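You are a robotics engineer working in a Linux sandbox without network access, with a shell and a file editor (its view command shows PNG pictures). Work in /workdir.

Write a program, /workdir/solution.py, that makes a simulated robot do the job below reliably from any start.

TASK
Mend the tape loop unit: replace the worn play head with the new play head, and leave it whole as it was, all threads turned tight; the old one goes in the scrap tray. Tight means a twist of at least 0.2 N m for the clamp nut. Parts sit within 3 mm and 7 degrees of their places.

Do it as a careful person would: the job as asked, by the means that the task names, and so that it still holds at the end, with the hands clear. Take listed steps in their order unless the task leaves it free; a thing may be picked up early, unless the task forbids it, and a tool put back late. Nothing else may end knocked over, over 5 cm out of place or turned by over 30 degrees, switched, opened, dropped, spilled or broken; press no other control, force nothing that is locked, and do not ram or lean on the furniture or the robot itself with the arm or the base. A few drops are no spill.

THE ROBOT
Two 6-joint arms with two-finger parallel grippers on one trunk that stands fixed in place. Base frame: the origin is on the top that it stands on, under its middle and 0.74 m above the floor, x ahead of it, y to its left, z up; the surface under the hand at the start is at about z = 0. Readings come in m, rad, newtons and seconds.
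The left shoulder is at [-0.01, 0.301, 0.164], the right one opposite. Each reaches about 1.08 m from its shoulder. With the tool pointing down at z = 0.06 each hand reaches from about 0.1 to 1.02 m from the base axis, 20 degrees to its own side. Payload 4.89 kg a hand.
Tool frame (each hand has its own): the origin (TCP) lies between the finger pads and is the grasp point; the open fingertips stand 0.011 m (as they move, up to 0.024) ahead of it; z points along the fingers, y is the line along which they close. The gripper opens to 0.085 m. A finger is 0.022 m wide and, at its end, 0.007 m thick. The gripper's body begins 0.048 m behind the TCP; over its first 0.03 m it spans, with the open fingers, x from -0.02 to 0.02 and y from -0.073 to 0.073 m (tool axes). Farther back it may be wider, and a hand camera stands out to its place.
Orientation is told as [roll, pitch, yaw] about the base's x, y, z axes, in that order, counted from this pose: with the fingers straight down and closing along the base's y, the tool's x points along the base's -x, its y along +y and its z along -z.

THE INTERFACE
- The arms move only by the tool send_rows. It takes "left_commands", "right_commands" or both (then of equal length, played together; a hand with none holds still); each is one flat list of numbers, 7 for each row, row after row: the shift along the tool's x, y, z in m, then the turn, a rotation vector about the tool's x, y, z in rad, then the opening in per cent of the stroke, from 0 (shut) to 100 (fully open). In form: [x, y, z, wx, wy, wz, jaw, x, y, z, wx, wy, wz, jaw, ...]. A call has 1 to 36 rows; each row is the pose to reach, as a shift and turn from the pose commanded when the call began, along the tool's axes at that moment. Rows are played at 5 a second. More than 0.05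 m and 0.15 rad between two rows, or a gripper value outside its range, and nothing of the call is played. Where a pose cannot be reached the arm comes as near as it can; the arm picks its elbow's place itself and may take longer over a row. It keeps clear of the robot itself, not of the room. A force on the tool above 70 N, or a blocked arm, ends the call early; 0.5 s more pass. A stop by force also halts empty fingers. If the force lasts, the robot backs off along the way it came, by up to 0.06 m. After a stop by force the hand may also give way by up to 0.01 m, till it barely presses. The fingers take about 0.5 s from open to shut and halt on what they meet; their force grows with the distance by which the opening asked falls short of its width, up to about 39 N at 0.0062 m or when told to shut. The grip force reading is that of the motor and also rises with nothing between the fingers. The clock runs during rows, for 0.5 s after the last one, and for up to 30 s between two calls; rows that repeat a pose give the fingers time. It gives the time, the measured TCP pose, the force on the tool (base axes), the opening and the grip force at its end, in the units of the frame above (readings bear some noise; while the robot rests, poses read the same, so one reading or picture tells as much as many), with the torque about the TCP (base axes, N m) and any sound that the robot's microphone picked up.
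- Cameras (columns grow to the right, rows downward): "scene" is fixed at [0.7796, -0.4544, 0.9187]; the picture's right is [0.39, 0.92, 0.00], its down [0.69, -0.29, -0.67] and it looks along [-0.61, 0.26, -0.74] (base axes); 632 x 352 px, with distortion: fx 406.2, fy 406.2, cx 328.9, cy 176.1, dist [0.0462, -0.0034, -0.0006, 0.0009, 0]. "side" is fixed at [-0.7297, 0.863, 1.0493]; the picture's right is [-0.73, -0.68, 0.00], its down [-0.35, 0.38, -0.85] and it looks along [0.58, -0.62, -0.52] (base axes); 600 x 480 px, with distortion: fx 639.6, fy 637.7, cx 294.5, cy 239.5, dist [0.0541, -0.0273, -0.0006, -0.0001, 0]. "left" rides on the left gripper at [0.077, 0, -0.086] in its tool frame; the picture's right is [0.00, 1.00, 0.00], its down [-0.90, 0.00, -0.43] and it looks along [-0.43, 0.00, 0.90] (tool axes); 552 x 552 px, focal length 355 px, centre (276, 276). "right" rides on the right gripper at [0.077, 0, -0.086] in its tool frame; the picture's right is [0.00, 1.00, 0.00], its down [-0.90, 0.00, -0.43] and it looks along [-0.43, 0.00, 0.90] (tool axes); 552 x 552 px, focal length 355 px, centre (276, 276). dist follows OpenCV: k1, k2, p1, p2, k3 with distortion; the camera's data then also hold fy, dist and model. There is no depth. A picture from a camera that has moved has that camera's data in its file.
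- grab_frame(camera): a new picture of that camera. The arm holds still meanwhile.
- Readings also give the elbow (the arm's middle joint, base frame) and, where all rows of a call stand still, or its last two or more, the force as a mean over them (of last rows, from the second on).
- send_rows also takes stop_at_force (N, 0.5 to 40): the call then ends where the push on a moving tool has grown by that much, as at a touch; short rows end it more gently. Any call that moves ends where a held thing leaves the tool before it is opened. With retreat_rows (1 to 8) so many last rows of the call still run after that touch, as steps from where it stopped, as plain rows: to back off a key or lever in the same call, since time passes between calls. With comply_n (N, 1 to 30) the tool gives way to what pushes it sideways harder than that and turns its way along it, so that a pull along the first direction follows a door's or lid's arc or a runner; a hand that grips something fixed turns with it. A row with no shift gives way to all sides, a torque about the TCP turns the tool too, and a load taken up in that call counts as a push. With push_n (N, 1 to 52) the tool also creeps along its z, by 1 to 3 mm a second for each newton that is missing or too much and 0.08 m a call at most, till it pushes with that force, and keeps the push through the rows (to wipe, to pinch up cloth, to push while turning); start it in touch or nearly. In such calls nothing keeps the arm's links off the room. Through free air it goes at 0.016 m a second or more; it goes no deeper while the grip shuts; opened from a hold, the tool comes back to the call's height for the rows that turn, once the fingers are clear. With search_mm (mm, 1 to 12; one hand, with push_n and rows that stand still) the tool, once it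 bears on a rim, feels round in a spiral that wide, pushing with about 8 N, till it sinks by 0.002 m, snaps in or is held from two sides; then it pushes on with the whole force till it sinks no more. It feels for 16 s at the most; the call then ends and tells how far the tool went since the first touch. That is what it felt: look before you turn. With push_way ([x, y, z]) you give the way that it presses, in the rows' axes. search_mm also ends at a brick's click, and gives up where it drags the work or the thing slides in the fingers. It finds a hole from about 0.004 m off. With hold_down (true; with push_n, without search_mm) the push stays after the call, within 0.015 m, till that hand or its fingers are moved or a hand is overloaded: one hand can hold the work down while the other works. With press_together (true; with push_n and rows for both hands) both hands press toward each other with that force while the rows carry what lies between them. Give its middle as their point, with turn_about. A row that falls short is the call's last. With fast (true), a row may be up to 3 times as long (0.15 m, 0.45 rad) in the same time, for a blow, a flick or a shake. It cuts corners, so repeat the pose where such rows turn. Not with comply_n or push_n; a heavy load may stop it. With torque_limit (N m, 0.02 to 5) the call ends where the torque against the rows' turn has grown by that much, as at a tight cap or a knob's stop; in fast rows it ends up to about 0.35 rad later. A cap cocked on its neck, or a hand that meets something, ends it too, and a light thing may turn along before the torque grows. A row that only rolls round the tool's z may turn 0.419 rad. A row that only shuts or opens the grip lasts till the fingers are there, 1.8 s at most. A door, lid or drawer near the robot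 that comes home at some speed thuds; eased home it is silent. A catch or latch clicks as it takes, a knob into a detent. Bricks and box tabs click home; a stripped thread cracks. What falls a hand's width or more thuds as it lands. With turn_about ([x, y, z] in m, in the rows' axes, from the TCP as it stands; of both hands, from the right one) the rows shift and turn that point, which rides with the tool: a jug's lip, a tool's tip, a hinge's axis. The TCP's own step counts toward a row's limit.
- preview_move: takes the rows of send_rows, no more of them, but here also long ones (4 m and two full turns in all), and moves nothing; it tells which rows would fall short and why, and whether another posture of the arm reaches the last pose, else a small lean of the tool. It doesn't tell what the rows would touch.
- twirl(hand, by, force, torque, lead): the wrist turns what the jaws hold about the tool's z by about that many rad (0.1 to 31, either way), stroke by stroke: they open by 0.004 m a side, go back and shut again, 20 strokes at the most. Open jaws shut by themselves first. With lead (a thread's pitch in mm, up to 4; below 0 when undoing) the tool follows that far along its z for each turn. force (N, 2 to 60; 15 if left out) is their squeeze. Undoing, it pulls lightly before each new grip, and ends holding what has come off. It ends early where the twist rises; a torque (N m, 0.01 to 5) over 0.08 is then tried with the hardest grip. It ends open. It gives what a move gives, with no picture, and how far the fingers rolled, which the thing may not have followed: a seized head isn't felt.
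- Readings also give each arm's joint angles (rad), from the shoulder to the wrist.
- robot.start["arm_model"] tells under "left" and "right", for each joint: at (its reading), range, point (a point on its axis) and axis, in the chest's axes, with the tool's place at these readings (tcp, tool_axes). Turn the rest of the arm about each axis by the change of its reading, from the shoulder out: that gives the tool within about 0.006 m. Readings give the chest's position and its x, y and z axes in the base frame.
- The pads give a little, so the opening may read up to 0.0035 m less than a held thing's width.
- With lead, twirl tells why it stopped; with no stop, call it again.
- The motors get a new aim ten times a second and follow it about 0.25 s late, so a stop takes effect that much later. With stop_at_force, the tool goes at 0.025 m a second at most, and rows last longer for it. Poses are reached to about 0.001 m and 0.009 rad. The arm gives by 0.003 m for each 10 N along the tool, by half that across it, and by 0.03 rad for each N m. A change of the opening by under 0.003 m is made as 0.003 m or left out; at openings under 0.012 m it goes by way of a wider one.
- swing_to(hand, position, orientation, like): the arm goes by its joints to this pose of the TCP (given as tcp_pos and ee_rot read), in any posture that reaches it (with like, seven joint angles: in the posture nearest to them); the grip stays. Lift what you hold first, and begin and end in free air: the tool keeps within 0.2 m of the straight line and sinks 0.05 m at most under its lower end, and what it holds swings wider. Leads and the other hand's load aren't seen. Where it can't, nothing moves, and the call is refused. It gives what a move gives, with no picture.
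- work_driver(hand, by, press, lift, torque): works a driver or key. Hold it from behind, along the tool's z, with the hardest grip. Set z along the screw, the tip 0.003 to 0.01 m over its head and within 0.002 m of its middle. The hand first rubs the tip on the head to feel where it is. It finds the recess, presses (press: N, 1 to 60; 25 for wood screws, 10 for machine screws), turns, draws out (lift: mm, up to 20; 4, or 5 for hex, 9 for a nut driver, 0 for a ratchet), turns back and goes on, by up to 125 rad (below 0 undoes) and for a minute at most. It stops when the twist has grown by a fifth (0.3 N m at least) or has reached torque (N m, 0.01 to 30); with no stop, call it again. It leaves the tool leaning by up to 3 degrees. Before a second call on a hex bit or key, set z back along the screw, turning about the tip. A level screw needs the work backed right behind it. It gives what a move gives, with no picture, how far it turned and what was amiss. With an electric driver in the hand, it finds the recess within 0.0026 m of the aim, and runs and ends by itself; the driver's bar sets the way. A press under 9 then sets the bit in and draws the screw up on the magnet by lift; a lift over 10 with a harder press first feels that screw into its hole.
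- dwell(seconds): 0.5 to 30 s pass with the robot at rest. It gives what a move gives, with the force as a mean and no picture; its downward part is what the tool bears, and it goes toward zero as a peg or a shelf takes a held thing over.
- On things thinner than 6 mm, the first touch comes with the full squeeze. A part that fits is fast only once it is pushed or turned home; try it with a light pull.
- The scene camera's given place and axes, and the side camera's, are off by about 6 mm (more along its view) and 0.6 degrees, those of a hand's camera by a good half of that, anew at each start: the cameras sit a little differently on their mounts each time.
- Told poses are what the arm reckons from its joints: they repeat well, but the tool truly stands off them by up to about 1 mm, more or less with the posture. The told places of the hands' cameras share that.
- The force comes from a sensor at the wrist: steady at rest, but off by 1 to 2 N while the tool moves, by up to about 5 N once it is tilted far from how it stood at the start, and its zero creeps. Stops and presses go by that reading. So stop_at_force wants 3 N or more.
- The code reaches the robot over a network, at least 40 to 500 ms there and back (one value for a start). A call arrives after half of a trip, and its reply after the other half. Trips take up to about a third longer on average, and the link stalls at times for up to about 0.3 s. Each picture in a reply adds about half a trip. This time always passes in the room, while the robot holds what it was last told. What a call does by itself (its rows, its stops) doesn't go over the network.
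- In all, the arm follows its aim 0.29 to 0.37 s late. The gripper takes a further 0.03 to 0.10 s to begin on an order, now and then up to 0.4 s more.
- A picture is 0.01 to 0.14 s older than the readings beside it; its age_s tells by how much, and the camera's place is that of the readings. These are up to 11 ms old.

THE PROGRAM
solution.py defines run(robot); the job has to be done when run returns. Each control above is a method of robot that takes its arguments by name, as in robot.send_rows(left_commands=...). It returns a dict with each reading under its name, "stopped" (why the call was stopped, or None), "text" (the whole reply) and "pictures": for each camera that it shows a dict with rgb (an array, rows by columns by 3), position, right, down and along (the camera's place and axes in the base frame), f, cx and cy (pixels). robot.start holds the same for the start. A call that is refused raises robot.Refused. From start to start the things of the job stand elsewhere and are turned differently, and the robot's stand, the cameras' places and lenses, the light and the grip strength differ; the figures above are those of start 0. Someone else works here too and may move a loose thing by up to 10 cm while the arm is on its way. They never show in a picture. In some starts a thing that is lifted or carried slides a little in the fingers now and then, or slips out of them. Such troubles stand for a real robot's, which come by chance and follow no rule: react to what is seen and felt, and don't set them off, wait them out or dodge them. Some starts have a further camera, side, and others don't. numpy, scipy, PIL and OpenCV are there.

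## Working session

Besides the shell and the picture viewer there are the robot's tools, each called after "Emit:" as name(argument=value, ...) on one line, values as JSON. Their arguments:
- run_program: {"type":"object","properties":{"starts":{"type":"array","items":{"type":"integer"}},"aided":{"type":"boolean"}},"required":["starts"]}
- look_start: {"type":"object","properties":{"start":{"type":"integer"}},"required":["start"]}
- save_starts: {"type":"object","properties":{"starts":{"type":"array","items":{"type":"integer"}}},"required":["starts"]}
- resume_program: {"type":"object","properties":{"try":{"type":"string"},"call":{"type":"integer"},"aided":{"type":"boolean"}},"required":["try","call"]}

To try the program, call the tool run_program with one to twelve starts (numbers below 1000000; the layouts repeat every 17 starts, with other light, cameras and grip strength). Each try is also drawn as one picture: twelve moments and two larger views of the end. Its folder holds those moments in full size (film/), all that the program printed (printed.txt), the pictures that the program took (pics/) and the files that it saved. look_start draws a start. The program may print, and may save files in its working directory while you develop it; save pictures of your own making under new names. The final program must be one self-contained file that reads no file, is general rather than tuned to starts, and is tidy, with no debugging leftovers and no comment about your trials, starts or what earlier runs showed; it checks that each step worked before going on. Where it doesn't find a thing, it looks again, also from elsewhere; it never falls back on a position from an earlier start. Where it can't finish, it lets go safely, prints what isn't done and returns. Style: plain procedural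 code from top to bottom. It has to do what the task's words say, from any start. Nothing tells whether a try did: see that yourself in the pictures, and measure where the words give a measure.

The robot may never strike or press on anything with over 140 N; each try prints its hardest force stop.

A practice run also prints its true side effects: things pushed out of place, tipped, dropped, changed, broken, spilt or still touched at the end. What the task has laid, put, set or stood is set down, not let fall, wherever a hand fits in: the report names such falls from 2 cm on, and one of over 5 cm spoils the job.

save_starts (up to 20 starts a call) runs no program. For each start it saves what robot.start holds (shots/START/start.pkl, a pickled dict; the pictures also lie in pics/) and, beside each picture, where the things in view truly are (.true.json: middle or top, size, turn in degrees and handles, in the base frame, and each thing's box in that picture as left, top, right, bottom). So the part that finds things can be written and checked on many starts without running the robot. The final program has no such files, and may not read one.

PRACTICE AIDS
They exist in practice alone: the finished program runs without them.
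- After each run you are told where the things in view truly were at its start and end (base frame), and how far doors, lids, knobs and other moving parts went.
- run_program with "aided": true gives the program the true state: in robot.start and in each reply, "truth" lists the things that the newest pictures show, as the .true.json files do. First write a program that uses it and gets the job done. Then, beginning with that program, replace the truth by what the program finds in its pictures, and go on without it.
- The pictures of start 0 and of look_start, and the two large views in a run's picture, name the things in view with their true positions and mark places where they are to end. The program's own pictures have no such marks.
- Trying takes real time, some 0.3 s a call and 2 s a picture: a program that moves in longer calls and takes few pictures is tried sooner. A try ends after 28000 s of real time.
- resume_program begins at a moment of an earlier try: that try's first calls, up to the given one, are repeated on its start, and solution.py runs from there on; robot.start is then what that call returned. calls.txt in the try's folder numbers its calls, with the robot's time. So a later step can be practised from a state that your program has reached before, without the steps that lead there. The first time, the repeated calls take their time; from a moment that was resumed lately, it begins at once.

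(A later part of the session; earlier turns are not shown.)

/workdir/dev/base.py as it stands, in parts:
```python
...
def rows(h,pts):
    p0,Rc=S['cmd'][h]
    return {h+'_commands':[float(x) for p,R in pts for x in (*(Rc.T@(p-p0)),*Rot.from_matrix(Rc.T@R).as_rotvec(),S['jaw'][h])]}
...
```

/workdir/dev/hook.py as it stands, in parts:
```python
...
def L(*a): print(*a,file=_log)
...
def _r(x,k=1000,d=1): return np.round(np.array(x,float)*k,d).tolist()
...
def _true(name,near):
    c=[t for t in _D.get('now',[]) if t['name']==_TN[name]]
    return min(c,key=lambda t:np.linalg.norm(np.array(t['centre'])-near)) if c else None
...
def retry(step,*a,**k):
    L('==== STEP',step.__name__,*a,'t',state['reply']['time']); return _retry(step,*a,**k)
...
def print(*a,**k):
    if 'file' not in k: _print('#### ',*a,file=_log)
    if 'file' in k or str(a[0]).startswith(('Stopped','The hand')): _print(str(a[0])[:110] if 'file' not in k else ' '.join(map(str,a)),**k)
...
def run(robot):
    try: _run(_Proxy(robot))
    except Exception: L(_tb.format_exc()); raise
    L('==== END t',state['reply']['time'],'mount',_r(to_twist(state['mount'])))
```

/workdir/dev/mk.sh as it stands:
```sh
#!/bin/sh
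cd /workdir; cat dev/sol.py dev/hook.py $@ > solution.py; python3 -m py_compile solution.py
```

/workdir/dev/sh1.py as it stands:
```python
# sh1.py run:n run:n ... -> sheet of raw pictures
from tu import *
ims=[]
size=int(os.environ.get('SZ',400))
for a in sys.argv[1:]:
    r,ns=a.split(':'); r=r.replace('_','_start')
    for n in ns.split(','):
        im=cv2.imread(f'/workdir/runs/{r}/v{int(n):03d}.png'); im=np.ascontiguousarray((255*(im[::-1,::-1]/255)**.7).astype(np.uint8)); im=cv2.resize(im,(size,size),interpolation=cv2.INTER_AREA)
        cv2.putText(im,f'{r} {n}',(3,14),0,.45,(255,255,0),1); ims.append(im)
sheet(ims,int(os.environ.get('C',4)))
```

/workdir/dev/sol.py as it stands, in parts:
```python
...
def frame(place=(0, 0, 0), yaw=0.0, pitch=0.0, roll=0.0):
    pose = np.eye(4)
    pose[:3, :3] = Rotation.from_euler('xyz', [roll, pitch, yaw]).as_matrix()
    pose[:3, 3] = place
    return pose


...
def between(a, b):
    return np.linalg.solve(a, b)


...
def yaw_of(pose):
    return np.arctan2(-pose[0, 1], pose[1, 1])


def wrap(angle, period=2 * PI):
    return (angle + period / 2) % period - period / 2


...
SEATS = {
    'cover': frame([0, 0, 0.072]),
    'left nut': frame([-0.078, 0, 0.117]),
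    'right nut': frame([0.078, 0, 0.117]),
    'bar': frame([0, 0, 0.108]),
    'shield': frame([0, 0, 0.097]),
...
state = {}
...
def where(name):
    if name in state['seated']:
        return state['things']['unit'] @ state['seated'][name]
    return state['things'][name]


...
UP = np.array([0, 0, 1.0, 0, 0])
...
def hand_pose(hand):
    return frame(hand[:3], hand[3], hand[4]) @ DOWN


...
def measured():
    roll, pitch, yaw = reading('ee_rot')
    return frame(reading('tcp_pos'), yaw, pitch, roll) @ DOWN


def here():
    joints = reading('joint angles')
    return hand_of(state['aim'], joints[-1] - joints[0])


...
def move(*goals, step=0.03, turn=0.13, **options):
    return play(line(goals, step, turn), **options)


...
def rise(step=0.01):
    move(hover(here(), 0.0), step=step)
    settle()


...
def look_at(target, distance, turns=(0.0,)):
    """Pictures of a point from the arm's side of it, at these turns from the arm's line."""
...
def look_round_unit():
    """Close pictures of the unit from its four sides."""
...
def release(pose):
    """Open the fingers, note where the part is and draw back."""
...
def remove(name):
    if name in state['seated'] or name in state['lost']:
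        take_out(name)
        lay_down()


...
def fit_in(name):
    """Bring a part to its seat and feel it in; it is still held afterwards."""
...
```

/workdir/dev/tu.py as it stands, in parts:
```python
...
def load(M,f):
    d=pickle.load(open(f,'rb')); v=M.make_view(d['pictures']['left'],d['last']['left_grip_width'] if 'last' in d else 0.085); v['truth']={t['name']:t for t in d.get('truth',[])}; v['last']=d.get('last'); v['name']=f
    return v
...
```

View /workdir/tmp/m.png

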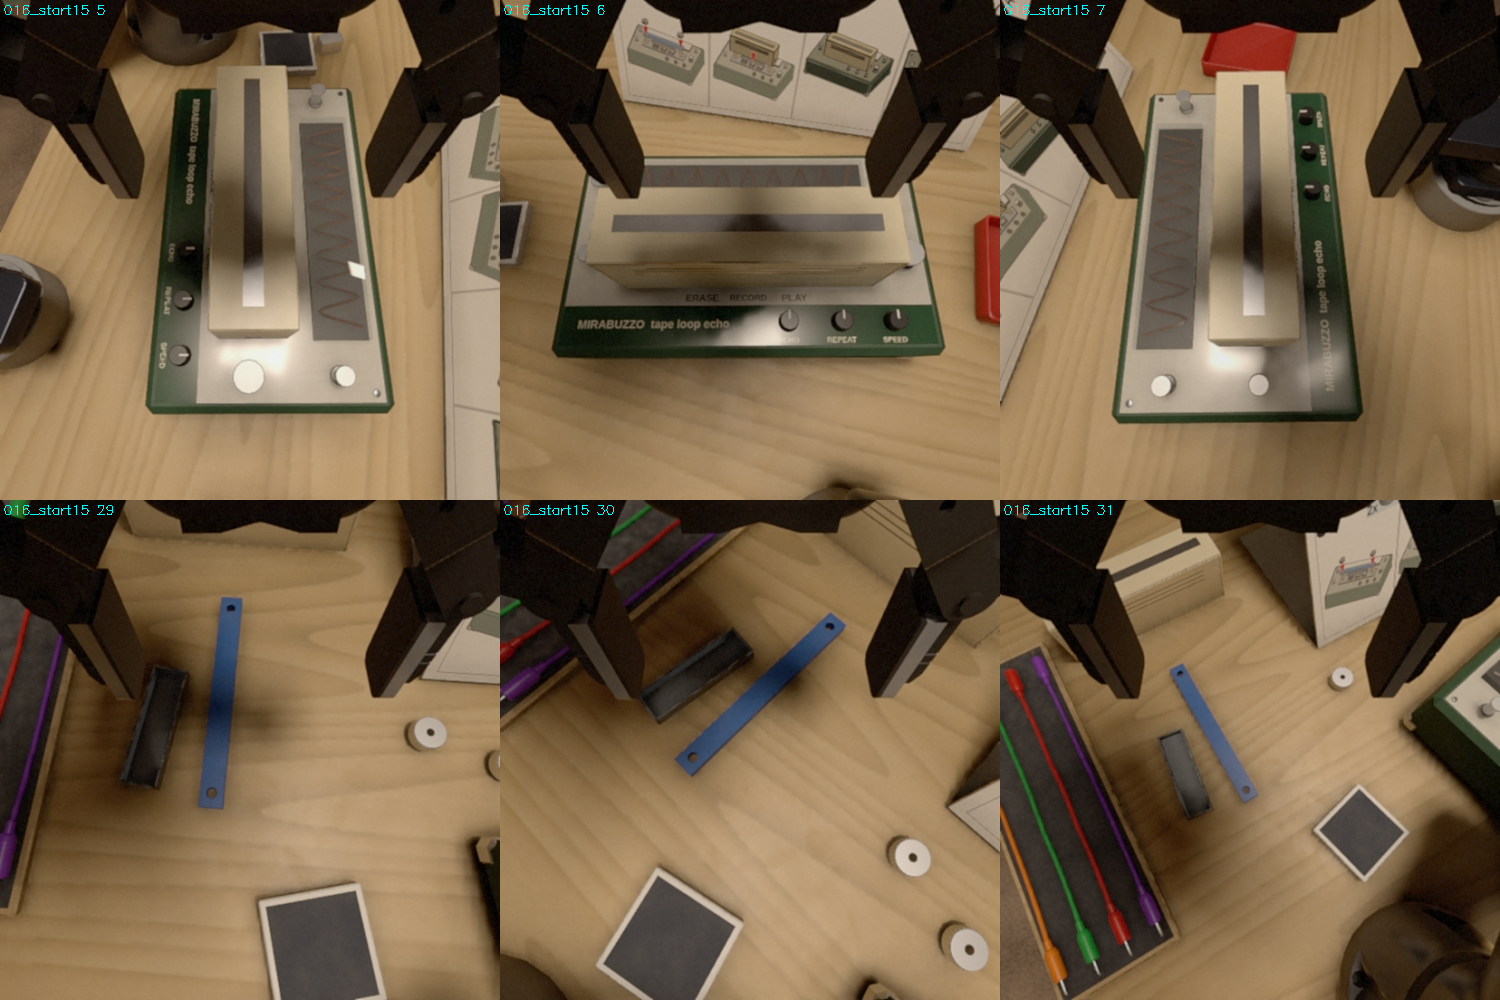

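```bash
cd /workdir; cat > dev/drop.py <<'E'

# ---- emulated drops (dev only)
_rng=np.random.default_rng()
_DR={'plan':None}
_rows_for=rows_for
def _over_unit(hand,m=0.02):
    p=between(state['things']['unit'],hand_pose(hand))[:3,3]
    return abs(p[0])<.15+m and -.078-m<p[1]<.102+m
_play=play
def play(hands,**options):
    pl=_DR['plan']
    if pl and state['held'] and state['held'][0]==pl[0] and pl[0] not in state['seated'] and not options and len(hands)>1:
        k=pl[1](hands)
        if k is not None:
            _DR['plan']=None; L('   DROP',pl[0],'at',_r(between(state['things']['unit'],hand_pose(hands[k]))[:3,3],d=0))
            lo=max(0,k-30)
            if lo: _play(hands[:lo])
            part=hands[lo:k+3]; part+= [part[-1]]*2
            cmd=_rows_for(part); rows=np.array(cmd['left_commands']).reshape(-1,7); rows[k-lo:,6]+=9
            state['reply']=state['robot'].send_rows(left_commands=rows.ravel().tolist()); state['aim']=measured()
            state['opening']=0.0; _play([here()]); return
    return _play(hands,**options)
def drop_at_lift(z0):
    def f(hands):
        ks=[k for k,h in enumerate(hands) if h[2]>z0()+0.036]
        return ks[0] if ks else None
    return f
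def drop_on_way(sel):
    def f(hands):
        if np.ptp(np.array(hands)[:,:2],axis=0).max()<0.03: return None
        ks=[k for k,h in enumerate(hands) if sel(h)]
        return int(_rng.choice(ks)) if ks else None
    return f
_grasp=grasp
def grasp(name,grip):
    _grasp(name,grip); _DR['z0']=measured()[2,3]
E
cat > tmp/b.py <<'E'
def _run(robot):
    state.update(robot=robot, reply=robot.start, mount=np.eye(4), wood=np.zeros(3), held=None,
                 bare=np.zeros((1, 1), bool),
                 snapped=False, stood=np.zeros(3), things={}, shapes={}, lost=set(),
                 seated={name: seat for name, seat in SEATS.items() if name != 'new head'})
    retry(park_right_arm); retry(take_stock); retry(remove,'cover')
    def trial(name,step,lift):
        L('REF',name); look_round_unit()
        _DR['plan']=(name,drop_at_lift(lambda:_DR['z0']) if lift else drop_on_way(_over_unit))
        try: step(); L('NODROP')
        except Trouble as t:
            L('TROUBLE',t)
            if state['held']: release(None)
            if 'slipped' not in str(t): rise(); return False
            rise(); move(here()+0.05*UP)
            state['things'].pop(name,None); state['lost'].discard(name)
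            L('AFTER',name); look_round_unit()
            t=_true(name,state['stood'])
            if t:
                c=between(where('unit'),frame(t['centre']))[:3,3]
                L('RESULT',name,'lift' if lift else 'way',_r(c,d=0),'yaw %.0f'%np.degrees(wrap(np.radians(t['yaw'])-yaw_of(where('unit')))),'tilt',t['tilt'])
                L('CLOSE'); look_at(np.array(t['centre']),0.22,(0,0.9,-0.9))
        return True
    for name in ['left nut','right nut','bar','shield']:
        if (name=='bar' and _rng.random()<.45) or (name=='shield' and _rng.random()<.25): retry(remove,name)
        elif not trial(name,lambda:remove(name),_rng.random()<.35): break
    else: trial('worn head',scrap_worn_head,_rng.random()<.35)
    trial('cover',lambda:fit_in('cover'),False)
E
sh dev/mk.sh dev/drop.py tmp/b.py
```

```text
(no output)
```

Emit:
run_program(starts=[0,6,8,9,10,12,13,14,4,7], aided=true)

```text
start 0: the program ran to its end; ended at 637 s after 347 calls; force stops 0; side effects: echo worn was dropped, not set down; picture: runs/021_start0/film.png
truly, at the start (base frame, m): tape loop unit middle [0.196, -0.108, 0.066], turned -86.0 degrees; new play head middle [0.16, 0.183, 0.011], turned -86.0 degrees; head cover middle [0.184, -0.109, 0.105], turned -86.0 degrees; echo scrap top [0.24, -0.363, 0.004], turned -89.0 degrees; echo leaflet middle [0.463, -0.039, 0.133], turned -94.0 degrees; red kids t-shirt middle [0.452, -0.618, 0.044], its own corners (two of the hem, then the upper outer ends) [[0.446, -0.558, 0.01], [0.46, -0.619, 0.006], [0.349, -0.661, 0.005], [0.534, -0.571, 0.005]], the middle of its top edge [0.422, -0.663, 0.009], 16% lying open; merch bin middle [0.44, -0.613, 0.043], turned -90.0 degrees
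truly, at the end (base frame, m): tape loop unit middle [0.196, -0.108, 0.066], turned -86.0 degrees; erase head middle [0.181, -0.073, 0.091], turned -86.0 degrees; record head middle [0.184, -0.109, 0.091], turned -86.0 degrees; new play head middle [0.16, 0.183, 0.011], turned -86.0 degrees; head shield middle [0.239, 0.028, 0.085], turned -120.0 degrees; clamp bar middle [0.241, 0.12, 0.005], turned 0.0 degrees; clamp nut middle [0.25, 0.035, 0.079], turned 5.0 degrees; head cover middle [0.211, -0.006, 0.116], turned -74.0 degrees; worn play head middle [0.261, -0.327, 0.015], turned -145.0 degrees; echo scrap top [0.241, -0.361, 0.004], turned -88.0 degrees; echo leaflet middle [0.463, -0.039, 0.133], turned -94.0 degrees; spare head pad middle [0.22, 0.2, 0.006], turned -83.0 degrees; scrap tray middle [0.241, -0.361, 0.011], turned -88.0 degrees

start 6: the program ran to its end; ended at 588 s after 310 calls; force stops 0; side effects: none; picture: runs/021_start6/film.png
truly, at the start (base frame, m): tape loop unit middle [0.227, 0.074, 0.066], turned -100.0 degrees; new play head middle [0.248, 0.341, 0.015], turned -122.0 degrees; head cover middle [0.215, 0.076, 0.105], turned -100.0 degrees; echo scrap top [0.256, -0.192, 0.004], turned -77.0 degrees; echo leaflet middle [0.518, 0.11, 0.133], turned -80.0 degrees; red kids t-shirt middle [0.452, -0.418, 0.044], its own corners (two of the hem, then the upper outer ends) [[0.446, -0.358, 0.01], [0.46, -0.419, 0.006], [0.349, -0.461, 0.005], [0.534, -0.371, 0.005]], the middle of its top edge [0.422, -0.463, 0.009], 16% lying open
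truly, at the end (base frame, m): tape loop unit middle [0.227, 0.074, 0.066], turned -100.0 degrees; new play head middle [0.248, 0.341, 0.015], turned -122.0 degrees; head shield middle [0.215, 0.077, 0.103], turned -100.0 degrees; clamp bar middle [0.338, 0.321, 0.005], turned -91.0 degrees; clamp nut middle [0.339, 0.399, 0.016], turned -13.0 degrees; clamp nut middle [0.335, 0.243, 0.016], turned -11.0 degrees; head cover middle [0.385, 0.234, 0.041], turned -82.0 degrees; echo scrap top [0.256, -0.192, 0.004], turned -77.0 degrees; echo leaflet middle [0.519, 0.11, 0.133], turned -80.0 degrees; spare head pad middle [0.236, 0.39, 0.006], turned -90.0 degrees; purple mini lead middle [0.395, 0.607, 0.011]; purple mini plug middle [0.242, 0.607, 0.014], turned 90.0 degrees; purple mini plug middle [0.549, 0.607, 0.014], turned -90.0 degrees; red mini lead middle [0.395, 0.639, 0.011]

start 8: the program ran to its end; ended at 627 s after 327 calls; force stops 0; side effects: none; picture: runs/021_start8/film.png
truly, at the start (base frame, m): tape loop unit middle [0.164, 0.074, 0.066], turned -92.0 degrees; new play head middle [0.212, 0.44, 0.015], turned -89.0 degrees; head cover middle [0.152, 0.075, 0.105], turned -92.0 degrees; echo scrap top [0.242, -0.183, 0.004], turned -97.0 degrees; echo leaflet middle [0.469, 0.064, 0.133], turned -74.0 degrees; purple mini plug middle [0.549, 0.607, 0.014], turned -90.0 degrees; spare head pad middle [0.23, 0.39, 0.006], turned -90.0 degrees; purple mini lead middle [0.395, 0.607, 0.011]; red mini plug middle [0.549, 0.639, 0.014], turned -90.0 degrees; red mini lead middle [0.395, 0.639, 0.011]; green mini plug middle [0.549, 0.671, 0.014], turned -90.0 degrees; left lead board middle [0.395, 0.655, 0.004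], turned -90.0 degrees
truly, at the end (base frame, m):

start 9: the program ran to its end; ended at 604 s after 329 calls; force stops 0; side effects: none; picture: runs/021_start9/film.png
truly, at the start (base frame, m): tape loop unit middle [0.216, 0.002, 0.066], turned -82.0 degrees; new play head middle [0.237, 0.281, 0.027], turned -38.0 degrees; head cover middle [0.204, 0.0, 0.105], turned -82.0 degrees; echo scrap top [0.22, -0.356, 0.004], turned -82.0 degrees; echo leaflet middle [0.483, -0.115, 0.133], turned -82.0 degrees; red kids t-shirt middle [0.452, -0.568, 0.044], its own corners (two of the hem, then the upper outer ends) [[0.446, -0.508, 0.01], [0.46, -0.569, 0.006], [0.349, -0.611, 0.005], [0.534, -0.521, 0.005]], the middle of its top edge [0.422, -0.613, 0.009], 16% lying open; merch bin middle [0.44, -0.563, 0.043], turned -90.0 degrees; purple mini plug middle [0.549, 0.457, 0.014], turned -90.0 degrees
truly, at the end (base frame, m):

start 10: the program ran to its end; ended at 661 s after 365 calls; force stops 0; side effects: echo worn was dropped, not set down; picture: runs/021_start10/film.png
truly, at the start (base frame, m): tape loop unit middle [0.206, 0.087, 0.066], turned -107.0 degrees; new play head middle [0.287, 0.427, 0.009], turned 105.0 degrees; head cover middle [0.194, 0.091, 0.105], turned -107.0 degrees; echo scrap top [0.263, -0.215, 0.004], turned -72.0 degrees; echo leaflet middle [0.506, 0.054, 0.133], turned -92.0 degrees; purple mini plug middle [0.549, 0.607, 0.014], turned -90.0 degrees; spare head pad middle [0.22, 0.403, 0.006], turned -86.0 degrees; purple mini lead middle [0.395, 0.607, 0.011]; red mini plug middle [0.549, 0.639, 0.014], turned -90.0 degrees; red mini lead middle [0.395,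 0.639, 0.011]
truly, at the end (base frame, m): tape loop unit middle [0.205, 0.087, 0.066], turned -107.0 degrees; erase head middle [0.205, 0.125, 0.091], turned -107.0 degrees; record head middle [0.194, 0.091, 0.091], turned -107.0 degrees; new play head middle [0.287, 0.427, 0.009], turned 105.0 degrees; head shield middle [0.158, 0.105, 0.084], turned -98.0 degrees; clamp bar middle [0.248, 0.156, 0.077], turned -108.0 degrees; clamp nut middle [0.146, 0.339, 0.013], turned 45.0 degrees; clamp nut middle [0.299, 0.303, 0.007], turned 157.0 degrees; head cover middle [0.38, 0.181, 0.026], turned -92.0 degrees; worn play head middle [0.392, -0.042, 0.011], turned -82.0 degrees; echo scrap top [0.263, -0.215, 0.004], turned -72.0 degrees; echo leaflet middle [0.508, 0.053, 0.133], turned -92.0 degrees; spare head pad middle [0.22, 0.403, 0.006], turned -86.0 degrees; scrap tray middle [0.263, -0.215, 0.011], turned -72.0 degrees

start 12: the program ran to its end; ended at 727 s after 382 calls; force stops 0; side effects: echo worn was dropped, not set down; picture: runs/021_start12/film.png
truly, at the start (base frame, m): tape loop unit middle [0.225, 0.099, 0.066], turned -94.0 degrees; new play head middle [0.216, 0.437, 0.027], turned 150.0 degrees; head cover middle [0.213, 0.1, 0.105], turned -94.0 degrees; echo scrap top [0.227, -0.185, 0.004], turned -89.0 degrees; echo leaflet middle [0.517, 0.029, 0.133], turned -98.0 degrees; purple mini plug middle [0.549, 0.607, 0.014], turned -90.0 degrees; purple mini lead middle [0.395, 0.607, 0.011]
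truly, at the end (base frame, m): tape loop unit middle [0.225, 0.099, 0.066], turned -94.0 degrees; erase head middle [0.215, 0.136, 0.091], turned -94.0 degrees; record head middle [0.213, 0.1, 0.091], turned -93.0 degrees; new play head middle [0.216, 0.437, 0.027], turned 150.0 degrees; head shield middle [0.253, 0.195, 0.084], turned -88.0 degrees; clamp bar middle [0.362, 0.28, 0.005], turned -6.0 degrees; clamp nut middle [0.259, 0.222, 0.079], turned -51.0 degrees; clamp nut middle [0.29, 0.204, 0.083], turned 167.0 degrees; head cover middle [0.373, 0.279, 0.035], turned -73.0 degrees; worn play head middle [0.216, 0.066, 0.095], turned -39.0 degrees; echo scrap top [0.227, -0.185, 0.004], turned -89.0 degrees; spare head pad middle [0.231, 0.417, 0.006], turned -69.0 degrees; echo leaflet middle [0.517, 0.029, 0.133], turned -98.0 degrees; purple mini lead middle [0.395, 0.607, 0.011]; purple mini plug middle [0.242, 0.607, 0.014], turned 90.0 degrees; red mini lead middle [0.395, 0.639, 0.011]

start 13: the program ran to its end; ended at 636 s after 339 calls; force stops 0; side effects: echo worn was dropped, not set down; picture: runs/021_start13/film.png
truly, at the start (base frame, m): tape loop unit middle [0.161, 0.075, 0.066], turned -85.0 degrees; new play head middle [0.2, 0.312, 0.027], turned -49.0 degrees; head cover middle [0.149, 0.074, 0.105], turned -85.0 degrees; echo scrap top [0.235, -0.214, 0.004], turned -69.0 degrees; purple mini plug middle [0.549, 0.557, 0.014], turned -90.0 degrees; red mini plug middle [0.549, 0.589, 0.014], turned -90.0 degrees; green mini plug middle [0.549, 0.621, 0.014], turned -90.0 degrees; orange mini plug middle [0.549, 0.653, 0.014], turned -90.0 degrees; echo leaflet middle [0.464, 0.12, 0.133], turned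 -99.0 degrees; purple mini lead middle [0.395, 0.557, 0.011]; red mini lead middle [0.395, 0.589, 0.011]; left lead board middle [0.395, 0.605, 0.004], turned -90.0 degrees; green mini lead middle [0.395, 0.621, 0.011]; orange mini lead middle [0.395, 0.653, 0.011]
truly, at the end (base frame, m): tape loop unit middle [0.161, 0.075, 0.066], turned -85.0 degrees; erase head middle [0.147, 0.11, 0.091], turned -85.0 degrees; record head middle [0.15, 0.074, 0.091], turned -85.0 degrees; new play head middle [0.179, 0.337, 0.009], turned -143.0 degrees; head shield middle [0.262, 0.184, 0.046], turned 6.0 degrees; clamp bar middle [0.32, 0.23, 0.005], turned -90.0 degrees; clamp nut middle [0.32, 0.309, 0.016], turned -7.0 degrees; clamp nut middle [0.32, 0.152, 0.016], turned -3.0 degrees; head cover middle [0.306, 0.271, 0.05], turned -70.0 degrees; worn play head middle [0.197, -0.12, 0.015], turned 80.0 degrees; echo scrap top [0.235, -0.214, 0.004], turned -69.0 degrees; spare head pad middle [0.23, 0.341, 0.006], turned -90.0 degrees; echo leaflet middle [0.466, 0.119, 0.133], turned -99.0 degrees; purple mini plug middle [0.242, 0.557, 0.014], turned 90.0 degrees; purple mini lead middle [0.395, 0.557, 0.011]; red mini plug middle [0.242, 0.589, 0.014], turned 90.0 degrees

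start 14: the program ran to its end; ended at 593 s after 312 calls; force stops 0; side effects: none; picture: runs/021_start14/film.png
truly, at the start (base frame, m): tape loop unit middle [0.184, 0.076, 0.066], turned -103.0 degrees; new play head middle [0.244, 0.344, 0.015], turned -164.0 degrees; head cover middle [0.172, 0.079, 0.105], turned -103.0 degrees; echo scrap top [0.236, -0.191, 0.004], turned -123.0 degrees; echo leaflet middle [0.495, 0.074, 0.133], turned -96.0 degrees; purple mini plug middle [0.549, 0.607, 0.014], turned -90.0 degrees; red mini plug middle [0.549, 0.639, 0.014], turned -90.0 degrees; green mini plug middle [0.549, 0.671, 0.014], turned -90.0 degrees; orange mini plug middle [0.549, 0.703, 0.014], turned -90.0 degrees; purple mini lead middle [0.395, 0.607, 0.011]; red mini lead middle [0.395, 0.639, 0.011]; left lead board middle [0.395, 0.655, 0.004], turned -90.0 degrees; green mini lead middle [0.395, 0.671, 0.011]
truly, at the end (base frame, m): tape loop unit middle [0.184, 0.076, 0.066], turned -103.0 degrees; new play head middle [0.24, 0.339, 0.015], turned -180.0 degrees; head shield middle [0.172, 0.079, 0.103], turned -103.0 degrees; clamp bar middle [0.34, 0.25, 0.005], turned -90.0 degrees; clamp nut middle [0.474, 0.465, 0.012], turned -95.0 degrees; clamp nut middle [0.338, 0.171, 0.016], turned -4.0 degrees; head cover middle [0.377, 0.285, 0.033], turned -89.0 degrees; echo scrap top [0.236, -0.191, 0.004], turned -123.0 degrees; spare head pad middle [0.238, 0.398, 0.006], turned -91.0 degrees; echo leaflet middle [0.495, 0.073, 0.133], turned -96.0 degrees; purple mini lead middle [0.395, 0.607, 0.011]; purple mini plug middle [0.242, 0.607, 0.014], turned 90.0 degrees; red mini lead middle [0.395, 0.639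, 0.011]; purple mini plug middle [0.549, 0.607, 0.014], turned -90.0 degrees; left lead board middle [0.395, 0.655, 0.004], turned -90.0 degrees; red mini plug middle [0.242, 0.639, 0.014], turned 90.0 degrees

start 4: the program ran to its end; ended at 594 s after 338 calls; force stops 0; side effects: none; picture: runs/021_start4/film.png
truly, at the start (base frame, m): tape loop unit middle [0.218, 0.125, 0.066], turned -86.0 degrees; new play head middle [0.273, 0.374, 0.015], turned -28.0 degrees; head cover middle [0.206, 0.124, 0.105], turned -86.0 degrees; echo scrap top [0.242, -0.211, 0.004], turned -59.0 degrees; echo leaflet middle [0.492, 0.104, 0.133], turned -96.0 degrees; purple mini lead middle [0.395, 0.607, 0.011]; red mini lead middle [0.395, 0.639, 0.011]; purple mini plug middle [0.549, 0.607, 0.014], turned -90.0 degrees; left lead board middle [0.395, 0.655, 0.004], turned -90.0 degrees; green mini lead middle [0.395, 0.671, 0.011]; red mini plug middle [0.549, 0.639, 0.014], turned -90.0 degrees; green mini plug middle [0.549, 0.671, 0.014], turned -90.0 degrees; orange mini lead middle [0.395, 0.703, 0.011]; orange mini plug middle [0.549, 0.703, 0.014], turned -90.0 degrees; orange mini plug middle [0.242, 0.703, 0.014], turned 90.0 degrees; spare head pad middle [0.225, 0.393, 0.006], turned -93.0 degrees
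truly, at the end (base frame, m): tape loop unit middle [0.218, 0.125, 0.066], turned -86.0 degrees; erase head middle [0.204, 0.16, 0.091], turned -86.0 degrees; record head middle [0.206, 0.124, 0.091], turned -86.0 degrees; new play head middle [0.27, 0.378, 0.015], turned -2.0 degrees; head shield middle [0.36, 0.32, 0.006], turned -90.0 degrees; clamp bar middle [0.283, 0.162, 0.086], turned -87.0 degrees; clamp nut middle [0.213, 0.238, 0.079], turned 48.0 degrees; clamp nut middle [0.386, 0.08, 0.013], turned 62.0 degrees; head cover middle [0.329, 0.288, 0.041], turned -76.0 degrees; worn play head middle [0.209, 0.088, 0.091], turned -86.0 degrees; echo scrap top [0.242, -0.211, 0.004], turned -59.0 degrees; spare head pad middle [0.225, 0.393, 0.006], turned -94.0 degrees; echo leaflet middle [0.493, 0.104, 0.133], turned -96.0 degrees; purple mini lead middle [0.395, 0.607, 0.011]; purple mini plug middle [0.242, 0.607, 0.014], turned 90.0 degrees; red mini lead middle [0.395, 0.639, 0.011]

start 7: the program ran to its end; ended at 667 s after 391 calls; force stops 0; side effects: echo worn was dropped, not set down; picture: runs/021_start7/film.png
truly, at the start (base frame, m): tape loop unit middle [0.172, 0.089, 0.066], turned -83.0 degrees; new play head middle [0.273, 0.403, 0.009], turned 65.0 degrees; head cover middle [0.16, 0.088, 0.105], turned -83.0 degrees; echo scrap top [0.233, -0.19, 0.004], turned -75.0 degrees; echo leaflet middle [0.464, 0.057, 0.133], turned -80.0 degrees
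truly, at the end (base frame, m): tape loop unit middle [0.172, 0.09, 0.066], turned -83.0 degrees; erase head middle [0.156, 0.124, 0.091], turned -87.0 degrees; record head middle [0.16, 0.088, 0.091], turned -85.0 degrees; new play head middle [0.273, 0.403, 0.009], turned 65.0 degrees; head shield middle [0.182, 0.133, 0.084], turned -83.0 degrees; clamp bar middle [0.208, 0.121, 0.086], turned -83.0 degrees; clamp nut middle [0.22, 0.196, 0.088], turned -37.0 degrees; clamp nut middle [0.346, -0.008, 0.013], turned 147.0 degrees; head cover middle [0.302, 0.222, 0.033], turned -79.0 degrees; worn play head middle [0.195, 0.072, 0.089], turned -174.0 degrees; echo scrap top [0.233, -0.19, 0.004], turned -75.0 degrees; echo leaflet middle [0.466, 0.057, 0.133], turned -81.0 degrees; spare head pad middle [0.215, 0.413, 0.006], turned -105.0 degrees; purple mini plug middle [0.242, 0.607, 0.014], turned 90.0 degrees; purple mini lead middle [0.395, 0.607, 0.011]; scrap tray middle [0.233, -0.19, 0.011], turned -75.0 degrees
```

```bash
cd /workdir; for d in runs/021_*; do echo "-- ${d#runs/021_}"; grep -E "DROP|RESULT|TROUBLE|####" $d/log.txt | sed -e 's/\.0\b//g;s/, / /g' | grep -v "slipped" | awk '/DROP [a-z]/{printf "%s -> ",$0;next}{print}' | sed 's/ *DROP //;s/RESULT [a-z ]*\(lift\|way\)/\1/' | cut -c1-130; done
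```

```text
-- start0
left nut at [-145 40 187] -> way [-133 30 79] yaw 55 tilt 0
right nut at [-151 71 149] -> way [-141 70 79] yaw 93 tilt 0
shield at [-144 59 186] -> way [-131 60 84] yaw -30 tilt 30
worn head at [162 22 162] -> way [223 61 15] yaw -59 tilt 90
cover at [-91 33 222] -> way [-100 33 116] yaw 12 tilt 26
-- start10
left nut at [-78 0 181] -> lift [-78 -0 130] yaw 91 tilt 0
right nut at [-160 30 172] -> way [-78 -1 130] yaw 91 tilt 0
bar at [-96 49 185] -> way [-79 32 77] yaw -0 tilt 0
shield at [-0 -0 186] -> way [-3 -38 84] yaw 10 tilt 165
worn head at [101 110 163] ->    DROP cover at [-75 19 222] -> way [-142 150 26] yaw 16 tilt 90
-- start12
left nut at [-130 43 187] -> way [-124 37 79] yaw 43 tilt 0
right nut at [-129 54 187] -> way [-124 37 79] yaw 43 tilt 0
bar at [-151 59 181] -> way [-187 138 5] yaw 88 tilt 180
shield at [-130 47 186] -> way [-96 34 84] yaw 6 tilt 29
worn head at [71 5 207] -> way [35 5 95] yaw 55 tilt 97
cover at [-139 70 222] -> way [-188 148 35] yaw 21 tilt 90
-- start13
way [-77 0 130] yaw 87 tilt 0
right nut at [78 0 181] -> lift [79 0 130] yaw 86 tilt 0
shield at [-118 92 157] -> way [-102 120 47] yaw 94 tilt 66
worn head at [159 30 178] -> way [197 33 15] yaw 166 tilt 180
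cover at [-122 97 207] -> way [-185 171 50] yaw 16 tilt 158
-- start14
left nut at [-160 52 142] -> way [78 1 124] yaw 0 tilt 0
right nut at [78 0 181] -> lift [78 1 130] yaw 86 tilt 0
shield at [-0 0 163] -> lift [-0 0 103] yaw 0 tilt 0
TROUBLE the fingers met something on their way to the worn head
cover at [-128 29 222] -> way [-247 153 33] yaw 14 tilt 180
-- start4
way [-79 -0 130] yaw 159 tilt 0
right nut at [78 0 181] -> lift [77 0 130] yaw 160 tilt 0
bar at [-46 81 161] -> way [-33 77 86] yaw -2 tilt 0
lift [36 0 91] yaw 0 tilt 0
cover at [-94 58 222] -> way [-155 134 41] yaw 10 tilt 167
-- start6
left nut at [-78 0 181] -> lift [-81 0 130] yaw 77 tilt 0
right nut at [78 0 181] -> lift [77 -0 130] yaw 79 tilt 0
shield at [-0 0 163] -> lift [-2 -0 103] yaw -0 tilt 0
TROUBLE the fingers met something on their way to the worn head
cover at [-96 15 222] -> way [-187 141 41] yaw 18 tilt 155
-- start7
left nut at [-102 87 164] -> way [-99 82 88] yaw 45 tilt 0
right nut at [78 0 181] -> lift [79 1 130] yaw 88 tilt 0
bar at [-0 0 174] -> lift [0 0 113] yaw 0 tilt 0
shield at [-44 38 186] -> way [-34 26 86] yaw -2 tilt 40
worn head at [89 8 207] -> way [21 33 89] yaw -92 tilt 44
cover at [-89 64 222] -> way [-115 157 33] yaw 4 tilt 180
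-- start8
left nut at [-78 -0 181] -> lift [-78 0 130] yaw 161 tilt 0
right nut at [9 31 187] -> way [-78 0 130] yaw 161 tilt 0
bar at [-58 35 186] ->    DROP shield at [-0 0 163] -> TROUBLE the fingers met something on their way to the worn head
cover at [-1 0 222] -> 
-- start9
left nut at [-78 0 181] -> lift [-77 -0 130] yaw 92 tilt 0
right nut at [78 0 181] -> lift [78 0 130] yaw 98 tilt 0
bar at [-0 0 174] -> lift [0 0 113] yaw -0 tilt 0
shield at [-0 0 163] -> lift [0 -1 103] yaw -0 tilt 0
TROUBLE the fingers met something on their way to the worn head
cover at [-138 87 222] -> 
```

```bash
cd /workdir; python3 - <<'E'
import glob,re,pickle
T=[]
for d in sorted(glob.glob('runs/021_*')):
    cur=None;mode=None
    for l in open(d+'/log.txt'):
        if l.startswith('REF'): cur=dict(run=d[5:],name=l[4:].strip(),ref=[],after=[],close=[],res=''); T.append(cur); mode='ref'
        elif l.startswith('AFTER'): mode='after'
        elif l.startswith('CLOSE'): mode='close'
        elif l.startswith('RESULT'): cur['res']=l.strip()
        elif l.startswith('====') or ('grasp' in l): mode=None
        elif 'PIC' in l and mode and ('look_round' in l or 'look_at' in l): cur[mode].append(int(l.split()[-1]))
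T=[t for t in T if t['after']]
pickle.dump(T,open('tmp/trials.pkl','wb'))
for i,t in enumerate(T):
    if 'lift' not in t['res']: print(i,t['run'][4:],t['name'],t['after'][0],t['close'],t['res'][-40:])
E
cd dev; python3 - <<'E'
import pickle,subprocess,os
T=pickle.load(open('../tmp/trials.pkl','rb'))
a=[f"{t['run'].replace('start','')}:{t['close'][0]}" for t in T if t['close'] and 'nut' not in t['name'] and 'lift' not in t['res']]
subprocess.run(['python3','sh1.py']+a,env=dict(os.environ,SZ='330',C='6'))
E
```

```text
0 start0 left nut 17 [21, 22, 23] t way [-133.0, 30.0, 79.0] yaw 55 tilt 0
1 start0 right nut 29 [33, 34, 35] t way [-141.0, 70.0, 79.0] yaw 93 tilt 0
2 start0 shield 42 [46, 47, 48] way [-131.0, 60.0, 84.0] yaw -30 tilt 30
3 start0 worn head 54 [58, 59, 60]  way [223.0, 61.0, 15.0] yaw -59 tilt 90
4 start0 cover 66 [70, 71, 72] way [-100.0, 33.0, 116.0] yaw 12 tilt 26
6 start10 right nut 29 [33, 34, 35] t way [-78.0, -1.0, 130.0] yaw 91 tilt 0
7 start10 bar 41 [45, 46, 47] ar way [-79.0, 32.0, 77.0] yaw -0 tilt 0
8 start10 shield 53 [57, 58, 59]  way [-3.0, -38.0, 84.0] yaw 10 tilt 165
9 start10 worn head 65 [] 
10 start10 cover 74 [78, 79, 80] way [-142.0, 150.0, 26.0] yaw 16 tilt 90
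11 start12 left nut 17 [21, 22, 23] t way [-124.0, 37.0, 79.0] yaw 43 tilt 0
12 start12 right nut 29 [33, 34, 35] t way [-124.0, 37.0, 79.0] yaw 43 tilt 0
13 start12 bar 41 [45, 46, 47] way [-187.0, 138.0, 5.0] yaw 88 tilt 180
14 start12 shield 53 [57, 58, 59] ld way [-96.0, 34.0, 84.0] yaw 6 tilt 29
15 start12 worn head 65 [69, 70, 71] ead way [35.0, 5.0, 95.0] yaw 55 tilt 97
16 start12 cover 77 [81, 82, 83] way [-188.0, 148.0, 35.0] yaw 21 tilt 90
17 start13 left nut 17 [21, 22, 23] ut way [-77.0, 0.0, 130.0] yaw 87 tilt 0
19 start13 shield 42 [46, 47, 48] way [-102.0, 120.0, 47.0] yaw 94 tilt 66
20 start13 worn head 54 [58, 59, 60] way [197.0, 33.0, 15.0] yaw 166 tilt 180
21 start13 cover 66 [70, 71, 72] ay [-185.0, 171.0, 50.0] yaw 16 tilt 158
22 start14 left nut 17 [21, 22, 23]  nut way [78.0, 1.0, 124.0] yaw 0 tilt 0
25 start14 cover 59 [63, 64, 65] ay [-247.0, 153.0, 33.0] yaw 14 tilt 180
26 start4 left nut 17 [21, 22, 23]  way [-79.0, -0.0, 130.0] yaw 159 tilt 0
28 start4 bar 41 [45, 46, 47] ar way [-33.0, 77.0, 86.0] yaw -2 tilt 0
30 start4 cover 66 [70, 71, 72] ay [-155.0, 134.0, 41.0] yaw 10 tilt 167
34 start6 cover 59 [63, 64, 65] ay [-187.0, 141.0, 41.0] yaw 18 tilt 155
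35 start7 left nut 20 [24, 25, 26] ut way [-99.0, 82.0, 88.0] yaw 45 tilt 0
38 start7 shield 56 [60, 61, 62] d way [-34.0, 26.0, 86.0] yaw -2 tilt 40
39 start7 worn head 68 [72, 73, 74] d way [21.0, 33.0, 89.0] yaw -92 tilt 44
40 start7 cover 80 [84, 85, 86] way [-115.0, 157.0, 33.0] yaw 4 tilt 180
42 start8 right nut 29 [33, 34, 35] t way [-78.0, 0.0, 130.0] yaw 161 tilt 0
43 start8 bar 41 [] 
44 start8 shield 50 [] 
45 start8 cover 64 [] 
50 start9 cover 70 [] 
```

View /workdir/tmp/m.png

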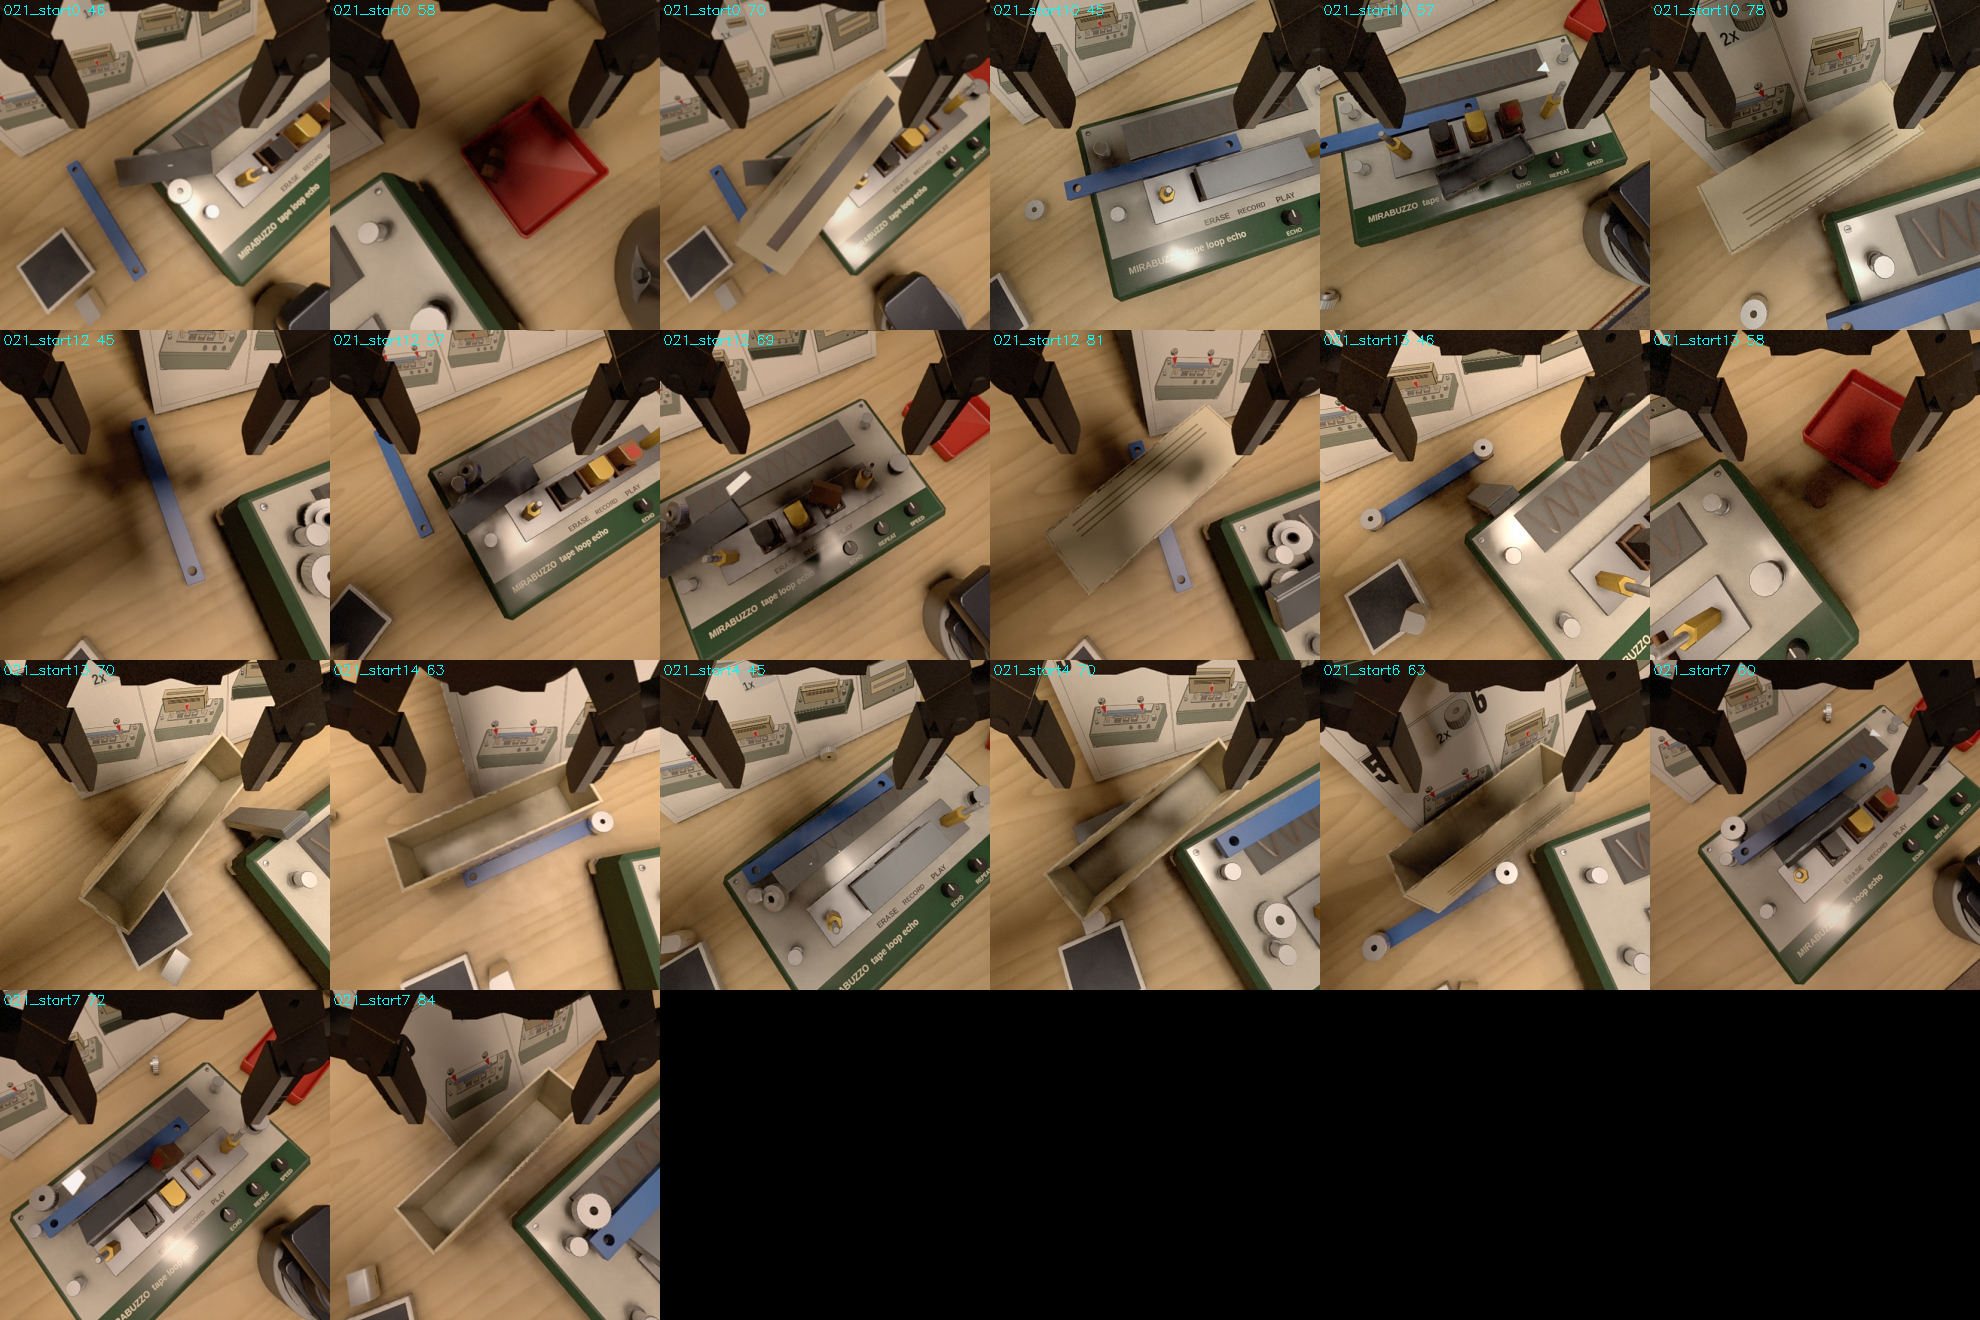

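```bash
cd /workdir; python3 - <<'E'
import cv2,numpy as np,glob
ims=[]
for s in (0,8,12):
    a=cv2.imread(f'shots/{s}/pics/000_scene.png'); ims.append(cv2.resize(a,(632,352)))
b=cv2.imread('start0/pics/000_side.png'); ims.append(cv2.resize(b[100:434],(632,352)))
cv2.imwrite('tmp/m.png',np.vstack([np.hstack(ims[:2]),np.hstack(ims[2:])]))
E
cat dev/rect.py | head -30
```

```text
import sys,pickle,numpy as np,cv2
def rect(f,c,yaw,z,hx,hy,res):
    d=pickle.load(open(f,'rb')); p=d['pictures']['left']
    X,Y=np.meshgrid(np.arange(-hx,hx,res),np.arange(hy,-hy,-res))
    P=np.stack([c[0]+np.cos(yaw)*X-np.sin(yaw)*Y,c[1]+np.sin(yaw)*X+np.cos(yaw)*Y,X*0+z],-1)-p['position']
    w=P@p['along']; u=p['cx']+p['f']*(P@p['right'])/w; v=p['cy']+p['f']*(P@p['down'])/w
    im=cv2.remap(p['rgb'][:,:,::-1],u.astype('f4'),v.astype('f4'),cv2.INTER_CUBIC)
    im=(255*(im/255.)**0.7).astype(np.uint8)
    for x in np.arange(-hx,hx+1e-9,0.02):
        i=int(round((x+hx)/res)); cv2.line(im,(i,0),(i,8),(255,255,0)); cv2.putText(im,'%d'%round(x*1000),(i-10,20),0,0.35,(255,255,0))
    for y in np.arange(-hy,hy+1e-9,0.02):
        i=int(round((hy-y)/res)); cv2.line(im,(0,i),(8,i),(255,255,0)); cv2.putText(im,'%d'%round(y*1000),(10,i+4),0,0.35,(255,255,0))
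    return im
if __name__=='__main__':
    a=rect('runs/007_start0/hd_c.pkl',(0.1838,-0.109),np.radians(-86),0.072,0.16,0.12,0.00035)
    ims=[a]
    for f in ('runs/008_start2/cal3.pkl','runs/008_start11/cal0.pkl','runs/008_start3/cal1.pkl'):
        d=pickle.load(open(f,'rb')); t=[t for t in d['truth'] if t['name']=='head cover'][0]
        ims.append(rect(f,t['centre'],np.radians(t['yaw']),0.072,0.16,0.12,0.00035))
    cv2.imwrite('tmp/m.png',np.vstack([np.hstack(ims[:2]),np.hstack(ims[2:])]))
```

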